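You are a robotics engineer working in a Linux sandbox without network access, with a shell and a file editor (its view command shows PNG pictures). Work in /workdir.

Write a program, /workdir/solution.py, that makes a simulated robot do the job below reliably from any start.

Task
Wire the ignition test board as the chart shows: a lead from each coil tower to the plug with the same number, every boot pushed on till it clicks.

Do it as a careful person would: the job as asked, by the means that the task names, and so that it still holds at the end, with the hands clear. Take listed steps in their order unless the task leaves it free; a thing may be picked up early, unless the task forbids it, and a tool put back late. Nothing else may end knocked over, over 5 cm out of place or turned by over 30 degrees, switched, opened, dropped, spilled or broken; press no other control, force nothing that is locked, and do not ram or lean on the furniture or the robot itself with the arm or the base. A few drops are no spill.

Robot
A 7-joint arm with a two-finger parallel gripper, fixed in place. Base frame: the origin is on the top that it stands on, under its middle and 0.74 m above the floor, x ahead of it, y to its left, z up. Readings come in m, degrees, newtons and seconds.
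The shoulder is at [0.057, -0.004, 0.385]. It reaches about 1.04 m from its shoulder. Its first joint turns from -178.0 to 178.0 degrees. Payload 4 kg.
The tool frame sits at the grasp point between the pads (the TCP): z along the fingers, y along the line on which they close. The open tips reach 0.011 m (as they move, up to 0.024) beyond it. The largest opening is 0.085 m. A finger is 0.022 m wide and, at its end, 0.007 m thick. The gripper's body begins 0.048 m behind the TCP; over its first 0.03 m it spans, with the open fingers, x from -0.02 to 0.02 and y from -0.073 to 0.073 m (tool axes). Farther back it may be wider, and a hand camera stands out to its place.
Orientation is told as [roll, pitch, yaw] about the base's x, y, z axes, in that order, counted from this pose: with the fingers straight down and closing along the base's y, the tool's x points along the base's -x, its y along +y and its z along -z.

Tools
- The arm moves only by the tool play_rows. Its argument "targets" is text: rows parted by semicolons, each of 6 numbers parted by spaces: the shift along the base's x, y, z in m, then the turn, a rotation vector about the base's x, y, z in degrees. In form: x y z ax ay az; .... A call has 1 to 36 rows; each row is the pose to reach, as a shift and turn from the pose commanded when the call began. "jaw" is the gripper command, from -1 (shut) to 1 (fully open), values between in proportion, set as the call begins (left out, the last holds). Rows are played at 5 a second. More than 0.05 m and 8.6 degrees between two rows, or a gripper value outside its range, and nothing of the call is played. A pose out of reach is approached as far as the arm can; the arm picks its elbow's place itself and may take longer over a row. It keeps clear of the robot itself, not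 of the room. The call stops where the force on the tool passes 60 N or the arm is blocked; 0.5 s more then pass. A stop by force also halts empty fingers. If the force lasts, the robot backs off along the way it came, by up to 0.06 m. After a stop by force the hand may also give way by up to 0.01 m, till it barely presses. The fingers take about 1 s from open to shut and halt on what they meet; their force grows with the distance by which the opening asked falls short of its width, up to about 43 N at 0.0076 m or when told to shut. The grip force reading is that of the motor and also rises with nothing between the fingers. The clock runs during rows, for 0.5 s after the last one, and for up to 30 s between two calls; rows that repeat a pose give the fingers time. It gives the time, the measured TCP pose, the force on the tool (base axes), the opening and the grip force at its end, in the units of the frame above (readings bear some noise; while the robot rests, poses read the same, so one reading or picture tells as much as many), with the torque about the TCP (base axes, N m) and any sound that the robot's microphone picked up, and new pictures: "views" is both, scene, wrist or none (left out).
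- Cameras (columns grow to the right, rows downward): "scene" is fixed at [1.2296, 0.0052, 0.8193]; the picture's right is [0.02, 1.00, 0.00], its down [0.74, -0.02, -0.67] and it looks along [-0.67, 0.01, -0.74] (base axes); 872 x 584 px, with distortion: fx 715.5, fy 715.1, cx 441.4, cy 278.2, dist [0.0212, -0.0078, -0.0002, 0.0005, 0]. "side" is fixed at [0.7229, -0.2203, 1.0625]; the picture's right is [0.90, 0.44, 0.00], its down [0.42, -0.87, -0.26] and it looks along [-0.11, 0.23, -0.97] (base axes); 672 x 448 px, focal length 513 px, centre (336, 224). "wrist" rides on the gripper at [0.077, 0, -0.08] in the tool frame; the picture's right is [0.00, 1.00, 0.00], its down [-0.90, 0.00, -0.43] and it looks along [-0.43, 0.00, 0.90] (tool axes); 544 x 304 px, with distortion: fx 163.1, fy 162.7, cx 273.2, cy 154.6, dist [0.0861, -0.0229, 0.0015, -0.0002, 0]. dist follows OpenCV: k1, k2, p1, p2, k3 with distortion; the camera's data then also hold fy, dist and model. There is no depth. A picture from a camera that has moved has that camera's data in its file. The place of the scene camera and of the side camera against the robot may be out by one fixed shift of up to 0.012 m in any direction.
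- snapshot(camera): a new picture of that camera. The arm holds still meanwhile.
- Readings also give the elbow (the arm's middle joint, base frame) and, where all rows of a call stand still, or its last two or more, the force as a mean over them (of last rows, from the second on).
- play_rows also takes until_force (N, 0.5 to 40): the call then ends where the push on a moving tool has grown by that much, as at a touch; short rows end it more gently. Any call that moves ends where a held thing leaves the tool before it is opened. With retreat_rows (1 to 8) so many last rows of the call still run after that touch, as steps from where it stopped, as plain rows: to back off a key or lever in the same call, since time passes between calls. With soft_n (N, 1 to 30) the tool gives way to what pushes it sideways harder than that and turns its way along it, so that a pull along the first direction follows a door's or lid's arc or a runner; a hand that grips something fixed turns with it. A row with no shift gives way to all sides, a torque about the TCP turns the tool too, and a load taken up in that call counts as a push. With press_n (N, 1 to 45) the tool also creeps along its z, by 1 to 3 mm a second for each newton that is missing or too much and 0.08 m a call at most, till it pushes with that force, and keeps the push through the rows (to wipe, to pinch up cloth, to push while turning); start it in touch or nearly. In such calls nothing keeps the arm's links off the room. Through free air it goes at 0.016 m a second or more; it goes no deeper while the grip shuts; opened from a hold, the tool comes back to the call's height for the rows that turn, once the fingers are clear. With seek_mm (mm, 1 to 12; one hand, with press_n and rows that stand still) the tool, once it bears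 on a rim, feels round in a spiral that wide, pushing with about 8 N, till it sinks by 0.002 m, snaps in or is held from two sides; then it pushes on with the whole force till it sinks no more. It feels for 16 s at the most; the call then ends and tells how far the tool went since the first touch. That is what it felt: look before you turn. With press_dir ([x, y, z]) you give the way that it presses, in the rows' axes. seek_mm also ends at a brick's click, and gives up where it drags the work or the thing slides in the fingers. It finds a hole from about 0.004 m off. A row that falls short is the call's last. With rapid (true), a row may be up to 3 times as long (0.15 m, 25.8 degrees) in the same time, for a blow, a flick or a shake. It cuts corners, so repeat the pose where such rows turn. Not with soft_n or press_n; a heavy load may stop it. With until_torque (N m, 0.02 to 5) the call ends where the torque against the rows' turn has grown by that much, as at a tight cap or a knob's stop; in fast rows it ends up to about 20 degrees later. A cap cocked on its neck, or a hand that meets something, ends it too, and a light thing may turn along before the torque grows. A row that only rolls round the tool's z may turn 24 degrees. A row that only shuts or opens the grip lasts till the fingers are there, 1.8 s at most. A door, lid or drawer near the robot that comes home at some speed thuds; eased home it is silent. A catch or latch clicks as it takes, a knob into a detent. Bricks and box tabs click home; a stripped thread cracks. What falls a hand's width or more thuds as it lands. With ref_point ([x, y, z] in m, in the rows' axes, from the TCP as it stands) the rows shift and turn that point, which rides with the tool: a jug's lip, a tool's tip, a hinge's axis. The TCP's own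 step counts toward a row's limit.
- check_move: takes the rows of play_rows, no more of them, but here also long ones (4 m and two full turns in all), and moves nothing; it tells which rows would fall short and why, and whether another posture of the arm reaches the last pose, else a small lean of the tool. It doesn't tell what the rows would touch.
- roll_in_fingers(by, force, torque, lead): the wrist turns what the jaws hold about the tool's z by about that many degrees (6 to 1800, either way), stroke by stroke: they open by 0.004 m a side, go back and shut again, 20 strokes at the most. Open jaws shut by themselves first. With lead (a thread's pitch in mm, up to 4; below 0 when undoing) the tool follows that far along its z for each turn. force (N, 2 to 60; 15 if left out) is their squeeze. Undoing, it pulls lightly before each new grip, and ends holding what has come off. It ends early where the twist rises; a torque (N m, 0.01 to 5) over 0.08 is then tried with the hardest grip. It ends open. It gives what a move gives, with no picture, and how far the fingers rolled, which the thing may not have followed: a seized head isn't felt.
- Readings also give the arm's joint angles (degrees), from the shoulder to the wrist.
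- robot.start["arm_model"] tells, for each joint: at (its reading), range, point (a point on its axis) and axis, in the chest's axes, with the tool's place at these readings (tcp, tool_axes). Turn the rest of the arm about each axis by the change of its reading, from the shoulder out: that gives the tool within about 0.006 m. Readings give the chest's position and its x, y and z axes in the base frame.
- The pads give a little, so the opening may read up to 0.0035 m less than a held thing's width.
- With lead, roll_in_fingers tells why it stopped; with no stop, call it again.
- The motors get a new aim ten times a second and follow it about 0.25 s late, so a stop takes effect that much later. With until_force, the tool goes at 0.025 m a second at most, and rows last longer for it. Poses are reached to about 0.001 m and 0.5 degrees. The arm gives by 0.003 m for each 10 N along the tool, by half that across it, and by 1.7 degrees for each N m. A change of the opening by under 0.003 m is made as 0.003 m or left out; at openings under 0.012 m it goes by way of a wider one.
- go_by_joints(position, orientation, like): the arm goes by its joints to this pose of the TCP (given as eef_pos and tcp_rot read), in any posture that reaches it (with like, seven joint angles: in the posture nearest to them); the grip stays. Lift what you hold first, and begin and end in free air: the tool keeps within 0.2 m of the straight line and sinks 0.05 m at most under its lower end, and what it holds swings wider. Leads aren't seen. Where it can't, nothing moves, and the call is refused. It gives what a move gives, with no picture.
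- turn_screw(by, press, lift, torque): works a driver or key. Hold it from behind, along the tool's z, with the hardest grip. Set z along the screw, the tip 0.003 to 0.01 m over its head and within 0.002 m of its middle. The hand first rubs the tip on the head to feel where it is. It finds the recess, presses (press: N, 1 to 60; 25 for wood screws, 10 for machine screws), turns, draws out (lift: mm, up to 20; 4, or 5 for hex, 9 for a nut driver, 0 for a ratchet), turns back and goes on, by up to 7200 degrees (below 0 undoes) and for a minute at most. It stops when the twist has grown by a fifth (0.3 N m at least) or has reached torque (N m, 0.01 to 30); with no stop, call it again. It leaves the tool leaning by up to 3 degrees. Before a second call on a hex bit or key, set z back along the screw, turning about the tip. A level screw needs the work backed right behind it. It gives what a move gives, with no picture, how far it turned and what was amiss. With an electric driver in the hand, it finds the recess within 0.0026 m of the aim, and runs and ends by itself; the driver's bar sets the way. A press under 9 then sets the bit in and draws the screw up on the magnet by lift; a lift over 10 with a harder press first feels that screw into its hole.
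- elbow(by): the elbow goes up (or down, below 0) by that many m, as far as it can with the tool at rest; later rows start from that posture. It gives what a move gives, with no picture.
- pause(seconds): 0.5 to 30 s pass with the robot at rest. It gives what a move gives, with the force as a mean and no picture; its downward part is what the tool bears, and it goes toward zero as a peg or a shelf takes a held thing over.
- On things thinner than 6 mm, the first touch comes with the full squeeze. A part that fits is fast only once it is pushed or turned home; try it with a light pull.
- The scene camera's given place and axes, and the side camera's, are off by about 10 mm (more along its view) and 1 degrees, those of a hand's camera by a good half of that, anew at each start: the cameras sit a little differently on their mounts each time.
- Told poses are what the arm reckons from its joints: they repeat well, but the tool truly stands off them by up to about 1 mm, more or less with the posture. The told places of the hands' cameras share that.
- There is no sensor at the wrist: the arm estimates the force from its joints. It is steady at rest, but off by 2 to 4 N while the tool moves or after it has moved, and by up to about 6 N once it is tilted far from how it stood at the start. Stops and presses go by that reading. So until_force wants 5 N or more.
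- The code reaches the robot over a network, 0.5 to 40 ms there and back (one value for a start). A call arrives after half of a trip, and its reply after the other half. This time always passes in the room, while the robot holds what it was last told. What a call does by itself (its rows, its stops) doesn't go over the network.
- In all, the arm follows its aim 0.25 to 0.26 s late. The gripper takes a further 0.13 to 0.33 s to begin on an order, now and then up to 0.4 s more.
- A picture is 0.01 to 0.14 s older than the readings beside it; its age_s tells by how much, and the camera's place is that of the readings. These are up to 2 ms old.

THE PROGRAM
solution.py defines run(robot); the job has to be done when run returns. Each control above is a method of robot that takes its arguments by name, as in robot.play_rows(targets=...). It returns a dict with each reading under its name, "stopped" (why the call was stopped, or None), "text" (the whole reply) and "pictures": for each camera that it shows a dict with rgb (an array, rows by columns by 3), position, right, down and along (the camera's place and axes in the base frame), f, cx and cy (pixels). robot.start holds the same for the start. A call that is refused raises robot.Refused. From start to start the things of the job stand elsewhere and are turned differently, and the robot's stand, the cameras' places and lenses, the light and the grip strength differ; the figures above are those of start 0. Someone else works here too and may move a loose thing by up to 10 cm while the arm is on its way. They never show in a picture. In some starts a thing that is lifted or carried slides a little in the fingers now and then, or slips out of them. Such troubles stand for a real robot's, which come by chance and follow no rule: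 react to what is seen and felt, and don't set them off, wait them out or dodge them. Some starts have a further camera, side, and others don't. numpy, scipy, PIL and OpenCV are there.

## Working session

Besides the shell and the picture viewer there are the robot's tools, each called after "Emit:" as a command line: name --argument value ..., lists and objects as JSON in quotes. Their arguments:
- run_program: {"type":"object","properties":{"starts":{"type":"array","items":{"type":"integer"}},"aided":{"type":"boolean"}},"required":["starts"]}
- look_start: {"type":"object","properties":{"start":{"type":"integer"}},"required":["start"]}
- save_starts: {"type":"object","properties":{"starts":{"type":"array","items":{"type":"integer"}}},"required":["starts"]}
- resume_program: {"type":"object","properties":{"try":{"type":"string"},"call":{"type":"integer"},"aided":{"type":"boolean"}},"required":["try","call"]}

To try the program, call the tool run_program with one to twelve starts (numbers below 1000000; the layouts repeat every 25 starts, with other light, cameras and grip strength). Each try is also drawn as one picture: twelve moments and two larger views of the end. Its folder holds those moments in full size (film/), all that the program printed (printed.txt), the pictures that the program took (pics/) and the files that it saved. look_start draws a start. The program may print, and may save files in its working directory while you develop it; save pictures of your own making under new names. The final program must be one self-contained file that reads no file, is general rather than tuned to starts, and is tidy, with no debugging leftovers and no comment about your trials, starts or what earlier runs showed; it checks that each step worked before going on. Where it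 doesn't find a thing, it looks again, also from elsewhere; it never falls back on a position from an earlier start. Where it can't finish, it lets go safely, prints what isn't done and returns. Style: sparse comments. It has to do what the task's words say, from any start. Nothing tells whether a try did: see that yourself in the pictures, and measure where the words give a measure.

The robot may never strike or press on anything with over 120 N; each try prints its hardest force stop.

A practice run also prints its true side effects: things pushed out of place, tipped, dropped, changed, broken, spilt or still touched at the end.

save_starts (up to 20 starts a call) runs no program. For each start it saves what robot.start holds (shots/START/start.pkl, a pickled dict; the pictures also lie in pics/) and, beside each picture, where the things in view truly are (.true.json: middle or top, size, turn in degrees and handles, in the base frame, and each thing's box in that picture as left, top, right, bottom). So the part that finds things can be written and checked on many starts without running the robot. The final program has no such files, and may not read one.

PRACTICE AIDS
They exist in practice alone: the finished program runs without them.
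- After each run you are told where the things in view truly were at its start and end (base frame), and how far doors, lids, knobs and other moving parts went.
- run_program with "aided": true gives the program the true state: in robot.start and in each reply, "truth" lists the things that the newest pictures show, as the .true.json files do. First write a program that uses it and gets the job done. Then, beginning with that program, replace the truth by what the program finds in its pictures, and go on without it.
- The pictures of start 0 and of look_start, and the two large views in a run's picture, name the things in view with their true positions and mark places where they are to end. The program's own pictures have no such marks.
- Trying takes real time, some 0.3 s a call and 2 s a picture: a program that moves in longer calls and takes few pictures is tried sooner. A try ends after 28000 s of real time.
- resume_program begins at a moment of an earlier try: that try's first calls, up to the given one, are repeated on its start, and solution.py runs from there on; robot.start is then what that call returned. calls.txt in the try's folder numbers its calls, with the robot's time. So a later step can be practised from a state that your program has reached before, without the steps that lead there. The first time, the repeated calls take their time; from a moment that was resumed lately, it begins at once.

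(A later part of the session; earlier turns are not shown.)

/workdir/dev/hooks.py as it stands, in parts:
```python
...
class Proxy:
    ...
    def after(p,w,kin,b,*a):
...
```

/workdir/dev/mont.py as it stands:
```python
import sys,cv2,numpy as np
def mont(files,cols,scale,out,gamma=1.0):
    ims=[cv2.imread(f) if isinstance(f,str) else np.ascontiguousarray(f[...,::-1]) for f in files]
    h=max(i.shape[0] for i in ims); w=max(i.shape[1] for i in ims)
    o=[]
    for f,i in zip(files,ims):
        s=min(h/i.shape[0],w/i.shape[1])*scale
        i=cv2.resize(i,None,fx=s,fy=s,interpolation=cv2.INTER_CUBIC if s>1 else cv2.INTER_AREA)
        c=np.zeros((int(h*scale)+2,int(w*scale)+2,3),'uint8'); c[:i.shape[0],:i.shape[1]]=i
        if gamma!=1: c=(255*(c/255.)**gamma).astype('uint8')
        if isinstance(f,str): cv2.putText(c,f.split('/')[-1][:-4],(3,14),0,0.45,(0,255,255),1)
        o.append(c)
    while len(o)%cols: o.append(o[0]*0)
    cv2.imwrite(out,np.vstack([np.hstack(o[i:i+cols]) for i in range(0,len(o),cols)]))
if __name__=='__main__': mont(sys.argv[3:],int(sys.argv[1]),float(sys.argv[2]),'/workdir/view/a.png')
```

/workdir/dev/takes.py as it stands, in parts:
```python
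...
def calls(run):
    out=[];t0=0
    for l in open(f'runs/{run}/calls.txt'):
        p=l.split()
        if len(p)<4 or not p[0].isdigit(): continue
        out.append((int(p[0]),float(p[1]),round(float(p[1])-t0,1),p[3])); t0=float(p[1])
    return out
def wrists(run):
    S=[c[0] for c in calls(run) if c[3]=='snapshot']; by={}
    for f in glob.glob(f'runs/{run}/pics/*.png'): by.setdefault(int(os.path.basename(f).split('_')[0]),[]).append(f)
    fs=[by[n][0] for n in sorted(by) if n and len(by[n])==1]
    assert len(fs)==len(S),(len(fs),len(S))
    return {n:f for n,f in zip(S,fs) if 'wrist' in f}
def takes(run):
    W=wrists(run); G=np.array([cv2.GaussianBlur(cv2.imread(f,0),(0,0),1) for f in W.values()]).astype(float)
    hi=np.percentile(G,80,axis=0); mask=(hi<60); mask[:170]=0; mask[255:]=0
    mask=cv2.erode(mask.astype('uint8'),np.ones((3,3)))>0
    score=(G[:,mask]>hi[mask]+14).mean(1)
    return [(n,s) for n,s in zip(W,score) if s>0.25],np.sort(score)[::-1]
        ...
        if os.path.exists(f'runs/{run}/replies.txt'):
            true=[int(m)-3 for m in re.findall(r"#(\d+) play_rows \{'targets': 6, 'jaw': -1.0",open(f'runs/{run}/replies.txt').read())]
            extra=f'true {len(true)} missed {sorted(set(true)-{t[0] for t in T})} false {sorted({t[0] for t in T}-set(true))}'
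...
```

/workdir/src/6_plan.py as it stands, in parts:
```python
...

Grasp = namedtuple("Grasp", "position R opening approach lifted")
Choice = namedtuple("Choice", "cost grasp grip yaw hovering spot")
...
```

```bash
cd /workdir && cat > dev/seqs.py <<'EOF'
import sys; sys.path.insert(0,'dev')
from takes import *
for run in sys.argv[1:]:
    C=calls(run); W=wrists(run); T={n for n,s in takes(run)[0]}; print(run)
    for i,c in enumerate(C[:-4]):
        if c[3]!='snapshot' or c[0] not in W: continue
        j=i+1
        while j<len(C) and C[j][3]!='snapshot': j+=1
        seq=C[i+1:j]
        if len(seq)>=7 and all(x[3]=='play_rows' for x in seq[:4]) and seq[0][2]<1.6 and seq[2][2]>1.85:
            p=json.load(open(W[c[0]][:-3]+'json'))['position']
            print(f' {"*" if c[0] in T else " "}#{c[0]} t{c[1]:.0f} [{p[0]:.2f} {p[1]:.2f} {p[2]:.2f}]',re.sub(r'j( j)+','J',' '.join('j' if x[3][0]=='g' else f'{x[2]:.1f}' for x in seq))[:170])
EOF
python3 dev/seqs.py 035_start22 035_start20 035_start23 035_start24 035_start209 035_start213 035_start226
```

```text
035_start22
 *#52 t78 [0.37 0.07 0.18] 1.2 1.3 2.3 1.5 3.2 3.1 1.9 2.4 2.3 0.9 1.7 5.4 0.8 1.9 6.1 9.7 2.5
 *#105 t206 [0.36 -0.16 0.18] 1.2 1.3 2.3 3.4 9.4 9.6 0.7 1.6 5.5 0.7 2.1 6.4 9.5 2.5
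 *#146 t309 [0.24 0.03 0.17] 1.1 1.3 2.4 1.5 3.3 2.2 j 2.3 0.9 0.7 j 3.1 3.9 0.7 1.5 4.6 0.7 2.1 6.5 10.3 2.5
 *#193 t428 [0.33 -0.02 0.09] 1.1 1.3 2.4 3.3 8.5 7.5 0.7 1.4 6.9 0.7 2.1 6.3 6.7 2.9
 *#266 t585 [0.85 -0.12 0.17] 1.2 1.6 2.3 1.5 4.0 3.6 j 3.6 3.3 0.7 2.4 6.3 7.8 2.7
 *#307 t672 [0.37 0.12 0.17] 1.1 1.3 2.3 1.6 3.1 1.8 j 2.7 j 0.8 j 2.9 3.7 1.5 1.3 4.4 0.7 2.1 6.4 9.9 2.5
 *#353 t810 [0.35 -0.05 0.13] 1.2 1.6 2.3 3.3 11.6 0.7 1.5 6.4 0.7 2.1 6.2 4.4 2.7
 *#422 t955 [0.78 -0.36 0.18] 1.1 1.6 2.3 1.5 3.3 1.3 0.8 j 2.4 0.7 j 2.9 0.9 0.8 j 2.7 2.7 0.7 2.2 6.1 11.2 2.7
 *#476 t1063 [0.37 -0.06 0.17] 1.2 1.5 2.3 1.6 3.5 3.6 3.5 3.4 3.3 0.7 1.7 12.1 0.8 2.1 3.2 12.9 2.5
 *#528 t1217 [0.27 -0.15 0.17] 1.1 1.4 2.3 3.3 11.3 5.4 j 12.8 0.8 1.3 5.3 0.7 2.1 3.4 15.2 2.8
035_start20
 *#64 t95 [0.28 0.01 0.17] 1.2 1.3 2.5 1.5 3.0 0.7 j 3.3 0.7 j 3.1 3.1 0.7 1.5 9.9 0.9 2.2 0.7 2.6 4.7 10.6 2.5
 *#146 t271 [0.40 0.10 0.11] 1.1 1.3 2.6 3.3 8.2 8.9 0.7 1.5 4.6 0.7 2.1 6.1 10.7 2.5
 *#241 t471 [0.31 0.09 0.17] 1.2 1.3 2.5 1.5 3.2 3.1 3.1 3.1 1.2 0.7 j 3.7 1.1 j 2.5 2.4 0.8 1.3 3.3 0.7 2.1 4.6 10.3 2.6
  #304 t626 [0.38 -0.42 0.24] 1.2 1.5 2.3 3.4 7.0 7.8 0.7 2.1 6.1 6.5 2.7
 *#367 t754 [0.26 -0.16 0.19] 1.1 1.5 2.4 3.3 12.2 12.0 0.7 1.5 5.4 0.7 2.3 6.3 3.9 2.5
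 *#435 t899 [0.62 -0.25 0.13] 1.1 1.5 2.4 1.5 3.1 1.3 0.7 j 2.5 j 2.7 j 2.9 2.9 0.7 2.1 6.4 9.2 j 3.1 2.7
 *#494 t1019 [0.34 -0.01 0.18] 1.2 1.3 2.5 1.5 3.4 3.3 3.3 3.4 1.7 j 2.7 2.5 0.8 1.5 4.0 0.7 2.1 6.4 10.3 2.7
 *#549 t1170 [0.25 -0.03 0.06] 1.1 1.4 2.3 3.3 7.3 j 6.2 0.7 1.6 6.4 0.7 2.1 6.3 4.1 2.5
 *#617 t1312 [0.71 -0.18 0.18] 1.1 1.6 2.3 1.5 3.3 3.4 1.5 j 2.8 2.5 0.7 2.1 6.5 6.6 2.7
 *#665 t1406 [0.33 0.09 0.17] 1.3 1.3 2.3 1.5 3.0 0.9 j 1.1 j 0.7 j 0.7 J 0.7 J 0.9 J 0.7 J 1.1 j 2.9 2.7 0.7 1.5 7.5 0.7 2.2 4.7 15.3 2.7
 *#735 t1566 [0.27 -0.01 0.07] 1.1 1.5 2.3 3.3 9.5 8.5 0.7 1.3 4.8 0.8 2.1 4.5 14.6 2.5
035_start23
 *#50 t74 [0.29 0.21 0.18] 1.3 1.3 2.5 1.9 2.9 j 1.5 0.7 j 0.7 J 1.1 j 1.1 0.7 j 1.3 0.7 j 4.0 0.9 1.3 4.2 0.7 2.1 3.1 11.5 2.5
 *#115 t216 [0.36 0.17 0.18] 1.2 1.5 2.5 3.4 7.9 7.2 0.8 1.5 18.5 0.9 2.2 0.7 2.1 7.1 9.7 j 1.7 2.5
 *#177 t359 [0.23 0.41 0.14] 1.2 1.5 2.5 1.6 1.1 j 3.1 0.7 j 1.6 j 0.7 j 3.6 3.4 0.7 2.3 6.3 4.8 2.5
 *#227 t450 [0.32 0.20 0.18] 1.2 1.5 2.5 1.5 1.8 j 2.5 j 0.7 J 0.8 J 0.8 J 0.7 J 0.7 J 0.7 j 2.7 3.4 1.5 1.3 4.3 0.7 2.1 4.5 12.7 2.5
 *#304 t622 [0.24 0.08 0.10] 1.2 1.3 2.5 3.3 8.5 7.4 0.8 1.5 5.3 0.7 2.1 6.1 4.8 2.7
 *#370 t754 [0.77 -0.25 0.18] 1.2 1.5 2.3 1.5 3.1 3.1 3.1 3.0 2.9 3.0 0.8 2.0 6.4 16.2 2.7
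 *#431 t886 [0.22 0.10 0.17] 1.1 1.5 2.3 1.6 3.5 3.3 3.4 3.3 3.3 3.5 0.7 2.1 6.1 8.8 2.7
 *#487 t1000 [0.29 0.18 0.19] 1.1 1.5 2.3 1.5 3.3 1.1 0.8 j 2.9 3.0 2.9 0.7 1.5 5.0 0.7 2.3 6.1 10.6 2.5
 *#535 t1136 [0.29 0.10 0.17] 1.2 1.3 2.3 3.3 4.4 j 10.0 0.7 1.3 6.1 0.7 2.3 6.1 5.2 2.5
 *#601 t1266 [0.83 -0.16 0.19] 1.1 1.5 2.5 1.5 3.1 1.1 j 3.1 3.1 3.1 2.9 3.1 0.7 2.3 6.3 6.3 J 1.9 2.7
 *#663 t1381 [0.37 0.23 0.17] 1.2 1.3 2.3 1.5 2.9 0.9 j 1.7 j 1.7 j 2.8 2.8 0.7 1.7 5.3 0.7 2.3 3.3 11.2 2.5
 *#714 t1530 [0.20 0.06 0.07] 1.1 1.4 2.7 3.3 13.9 13.6 0.7 1.3 5.4 0.7 2.2 6.3 10.2 2.5
035_start24
 *#52 t68 [0.36 0.19 0.17] 1.1 1.5 2.3 1.5 3.7 3.5 3.3 3.5 0.7 1.5 4.6 0.7 2.1 4.7 11.0 2.5
 *#93 t187 [0.50 0.00 0.16] 1.1 1.5 2.3 3.3 7.8 6.6 0.7 1.3 5.9 0.7 2.0 6.4 10.0 2.7
 *#137 t288 [0.34 0.02 0.19] 1.1 1.3 2.3 1.5 3.3 3.3 3.4 3.1 3.1 0.9 1.5 3.9 0.7 2.1 6.5 15.2 2.7
 *#185 t440 [0.38 -0.01 0.10] 1.1 1.3 2.3 3.3 8.2 8.1 0.7 1.5 5.5 0.7 2.2 6.5 4.1 2.7
 *#250 t586 [0.69 -0.31 0.19] 1.1 1.5 2.3 1.5 3.7 2.3 0.7 j 2.9 0.7 j 2.1 j 2.2 2.5 2.5 0.7 2.3 6.4 12.3 j 2.7
  #296 t676 [0.35 -0.08 0.12] 1.1 1.3 2.3 1.5 2.9 3.7 2.9 3.5 1.4 1.3 5.5 0.7 2.1 6.1 8.6 2.8
 *#335 t786 [0.40 -0.14 0.17] 1.2 1.3 2.3 3.2 8.1 6.9 0.7 1.5 5.7 0.7 2.5 6.3 3.2 2.5
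 *#453 t1041 [0.76 -0.37 0.18] 1.1 1.5 2.3 1.6 3.4 1.5 j 1.7 j 1.5 j 3.1 2.3 j 1.5 0.7 2.2 6.3 13.4 2.7
 *#500 t1145 [0.28 0.07 0.17] 1.2 1.3 2.3 1.5 3.8 0.7 j 1.4 j 1.0 j 1.3 j 3.1 3.7 0.8 1.3 3.6 0.7 2.2 4.7 15.1 2.5
  #555 t1286 [0.40 -0.38 0.26] 1.1 1.5 2.4 3.3 4.2 j 2.4 j 2.3 j 3.6 j 5.8 3.4 0.9 0.7 j 2.3 j 2.1 j 1.7 3.4 0.7 2.3 6.3 14.5 2.7
 *#639 t1470 [0.32 -0.10 0.16] 1.1 1.5 2.3 3.4 6.1 2.3 2.8 2.3 3.3 0.7 2.3 6.5 17.0 j 2.8
 *#746 t1689 [0.45 -0.32 0.24] 1.1 1.5 2.3 3.4 9.4 9.8 0.7 2.2 6.3 7.6 j 1.9 2.7
 *#806 t1830 [0.34 -0.03 0.14] 1.1 1.5 3.1 3.3 10.6 7.7 10.5 0.7 1.3 5.5 0.7 2.1 4.7 13.0 2.5
035_start209
 *#51 t80 [0.32 -0.09 0.19] 1.2 1.2 2.3 1.5 3.6 j 0.7 j 0.7 J 1.1 j 1.1 j 0.9 j 1.9 j 3.2 0.7 1.3 5.0 0.7 2.1 2.2 2.8 7.4 j 3.5 2.0 0.9 3.6 3.5 0.9 3.8 5.5 2.5
 *#132 t263 [0.24 0.01 0.09] 1.1 1.3 2.3 3.3 8.2 7.4 0.7 1.5 18.3 0.9 2.1 0.7 2.1 6.1 5.8 2.7
 *#188 t393 [0.35 0.00 0.18] 1.1 1.5 2.3 1.5 1.7 0.9 j 2.7 2.5 2.7 0.7 1.5 4.0 0.7 2.3 6.1 12.2 2.7
 *#243 t526 [0.34 0.13 0.16] 1.1 1.9 2.3 3.3 13.4 j 0.6 1.7 5.3 0.7 2.1 6.3 2.8 2.7
 *#320 t673 [0.77 0.22 0.18] 1.2 1.5 2.3 1.6 3.1 2.9 j 2.4 j 2.7 0.7 j 2.7 2.6 0.7 2.1 6.3 7.2 2.7
 *#372 t773 [0.35 -0.07 0.18] 1.1 1.4 2.2 1.6 2.9 2.1 j 2.1 j 2.5 2.4 0.9 1.5 4.3 0.7 2.1 6.6 9.9 2.5
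 *#426 t910 [0.32 -0.08 0.07] 1.1 1.3 2.4 3.2 1.6 j 12.4 0.7 1.3 5.5 0.7 2.1 6.3 5.8 2.7
 *#517 t1079 [0.74 0.39 0.19] 1.2 1.5 2.3 1.5 3.2 2.9 j 1.5 j 1.7 j 3.1 3.1 0.7 2.1 6.5 13.9 2.7
 *#565 t1182 [0.28 -0.16 0.16] 1.1 1.5 2.3 1.5 3.3 0.7 j 2.1 j 1.7 j 3.1 2.9 0.9 1.5 4.0 0.7 2.1 3.4 17.0 2.7
 *#692 t1470 [0.41 -0.02 0.10] 1.2 1.3 2.3 3.3 11.9 0.7 1.3 5.3 0.7 2.1 6.2 8.3 j 9.5 2.5
035_start213
 *#105 t151 [0.38 -0.08 0.17] 1.1 1.4 2.3 1.5 2.3 0.8 j 2.5 j 1.4 j 1.3 1.0 2.9 0.7 1.6 4.1 0.7 2.2 6.3 6.5 2.5
 *#160 t270 [0.37 -0.16 0.09] 1.2 1.3 2.3 3.3 8.5 7.4 0.7 1.4 5.4 0.7 2.1 6.6 5.5 j 2.7
 *#202 t364 [0.24 -0.19 0.19] 1.2 1.5 2.5 1.7 2.3 j 1.9 0.7 j 0.9 0.8 1.1 j 1.2 j 0.7 0.7 j 1.1 1.0 j 3.1 0.7 1.6 4.1 0.7 2.3 3.2 9.8 2.5
 *#266 t498 [0.44 -0.08 0.11] 1.1 1.5 2.6 3.3 13.8 0.9 1.3 5.3 0.7 2.2 6.3 5.3 2.5
 *#364 t689 [0.82 0.29 0.18] 1.3 1.5 2.4 1.5 3.1 3.1 2.5 j 3.5 3.1 0.7 2.4 6.1 12.5 2.7
 *#413 t790 [0.28 -0.21 0.11] 1.1 1.4 2.5 1.5 3.6 3.6 1.7 j 2.2 j 3.3 3.4 0.7 1.5 4.2 0.7 2.2 6.3 8.5 2.5
 *#484 t958 [0.41 0.03 0.18] 1.2 1.5 2.5 3.4 13.8 0.9 1.3 5.3 0.7 2.2 6.3 5.5 2.7
 *#553 t1103 [0.86 0.16 0.18] 1.2 1.5 2.3 1.7 3.7 3.5 3.4 3.3 0.8 2.1 6.3 7.7 j 1.9 2.7
 *#662 t1404 [0.43 -0.06 0.06] 1.1 1.5 2.4 3.3 1.4 j 5.5 1.2 j 9.0 0.8 2.1 6.3 7.3 j 1.8 2.6
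 *#743 t1583 [0.40 -0.00 0.23] 1.1 1.5 3.1 3.4 8.3 3.3 3.4 2.9 2.3 j 10.0 0.7 2.4 6.1 10.6 2.8
 *#801 t1710 [0.39 -0.10 0.16] 1.1 1.5 2.4 3.3 8.9 8.7 0.7 1.5 5.1 0.8 2.1 6.5 7.6 j 7.0 2.7
035_start226
 *#61 t89 [0.25 0.05 0.18] 1.1 1.3 2.3 1.5 3.0 0.7 j 2.7 2.7 2.5 0.7 1.5 4.3 0.7 2.1 4.7 14.4 2.5
 *#114 t212 [0.34 0.02 0.20] 1.2 1.3 2.3 3.3 13.9 0.9 1.3 5.1 0.7 2.1 6.3 3.5 2.5
 *#156 t307 [0.23 0.13 0.17] 1.2 1.3 2.5 1.5 2.3 0.7 j 3.7 2.7 1.5 2.9 3.1 2.7 0.7 1.5 3.7 0.7 2.1 4.7 12.9 2.5
 *#205 t440 [0.40 0.17 0.12] 1.3 1.3 2.5 3.3 10.4 10.4 0.7 1.5 5.4 0.7 2.1 6.3 4.3 2.7
  #274 t578 [0.65 -0.25 0.12] 1.1 1.5 2.3 1.5 1.3 j 1.3 j 1.3 0.7 2.4 6.3 9.3 j 2.7
 *#342 t691 [0.84 -0.24 0.19] 1.3 1.5 2.3 1.5 3.2 3.1 2.9 j 3.4 3.2 3.3 0.7 2.1 3.1 16.6 2.7
 *#386 t785 [0.32 0.02 0.15] 1.1 1.3 2.5 1.5 2.9 2.8 1.3 j 2.5 3.1 1.4 1.3 4.6 0.7 2.3 3.2 9.8 2.5
 *#430 t906 [0.31 -0.02 0.16] 1.1 1.3 2.3 3.3 14.1 0.8 1.5 6.7 0.7 2.1 6.1 3.7 2.7
 *#506 t1073 [0.65 -0.24 0.18] 1.2 1.5 2.3 1.5 2.9 1.1 j 1.7 j 1.9 j 3.1 3.1 0.7 2.1 6.3 8.3 2.7
 *#561 t1176 [0.30 0.36 0.13] 1.2 1.5 2.3 1.5 3.3 3.1 3.3 0.7 2.3 6.3 8.5 2.8
 *#606 t1266 [0.29 0.16 0.17] 1.1 1.3 2.5 1.5 1.9 j 2.1 1.5 j 1.1 j 0.9 j 1.1 j 1.5 0.7 j 2.5 2.3 0.7 1.5 4.2 0.7 2.1 6.3 9.7 2.5
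 *#683 t1442 [0.28 -0.15 0.24] 1.1 1.5 2.3 3.4 8.4 1.6 J 3.5 1.5 j 10.4 0.7 2.3 6.3 7.0 2.5
 *#811 t1732 [0.33 -0.06 0.20] 1.2 1.5 2.5 3.3 11.9 5.0 10.9 0.7 1.5 5.8 0.7 2.1 3.2 19.9 2.7
```

```bash
cd /workdir && python3 - <<'EOF'
import sys; sys.path.insert(0,'dev')
from takes import *
from mont import mont
ims=[]
for run,n in (('035_start24',555),('035_start24',639),('035_start213',743),('035_start209',51)):
    W=wrists(run); after=[k for k in W if k>n]
    for k in (n,after[0],after[2]):
        i=cv2.imread(W[k]); i=(255*(i/255.)**.8).astype('uint8'); cv2.putText(i,f'{run[9:]} #{k}',(4,18),0,.6,(0,255,255),2); ims.append(i[...,::-1])
mont(ims,3,0.9,'view/a.png')
EOF
```

```text
(no output)
```

View /workdir/view/a.png

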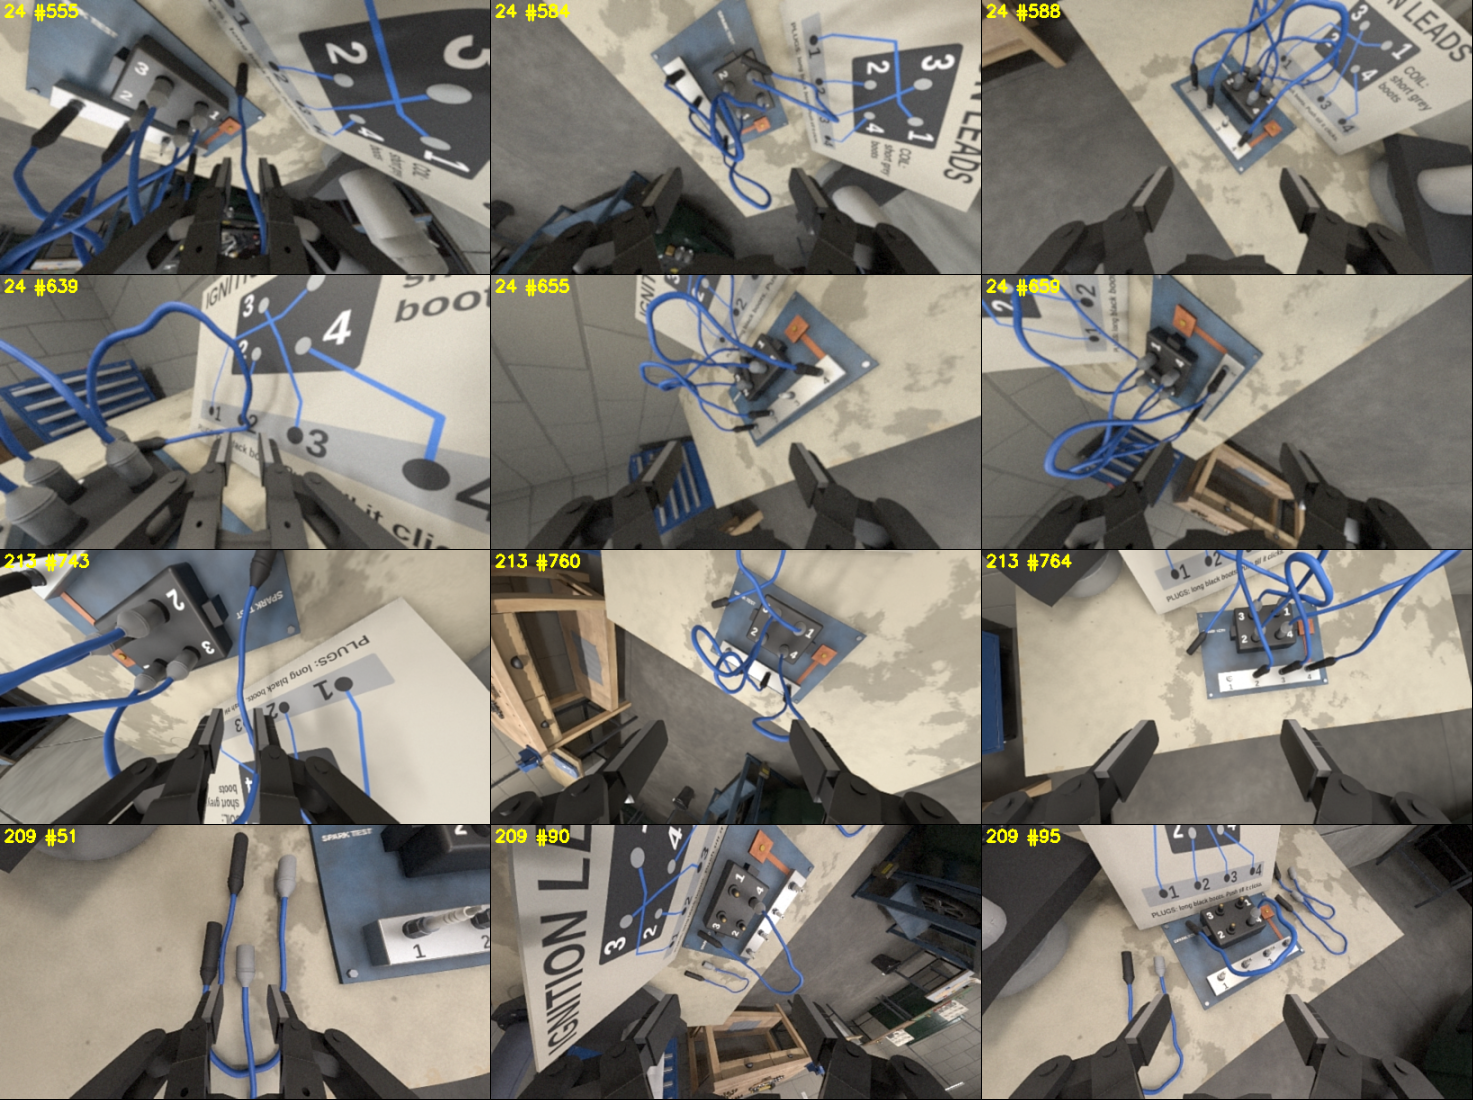

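```bash
cd /workdir && cmp solution.py runs/035_start20/solution.py && echo "solution.py is the tested file" && grep -c -E "truth|pickle|open\(" solution.py; awk 'length>120' solution.py | wc -l; head -14 solution.py; tail -9 solution.py
```

```text
solution.py is the tested file
0
0
"""Wires the ignition test board: grey boots on the coil towers, black boots on the plugs."""
import copy
import itertools
from collections import namedtuple

import cv2
import numpy as np
from scipy import ndimage
from scipy.optimize import least_squares, minimize
from scipy.spatial import cKDTree
from scipy.spatial.transform import Rotation

UP = np.array([0.0, 0.0, 1.0])
TOOL_DOWN = np.diag([-1.0, 1.0, -1.0])


def run(robot):
    job = Job(robot)
    try:
        job.wire()
        print("All four leads are on and have clicked.")
    except Unfinished as reason:
        print(f"Not done: {reason}.")
```

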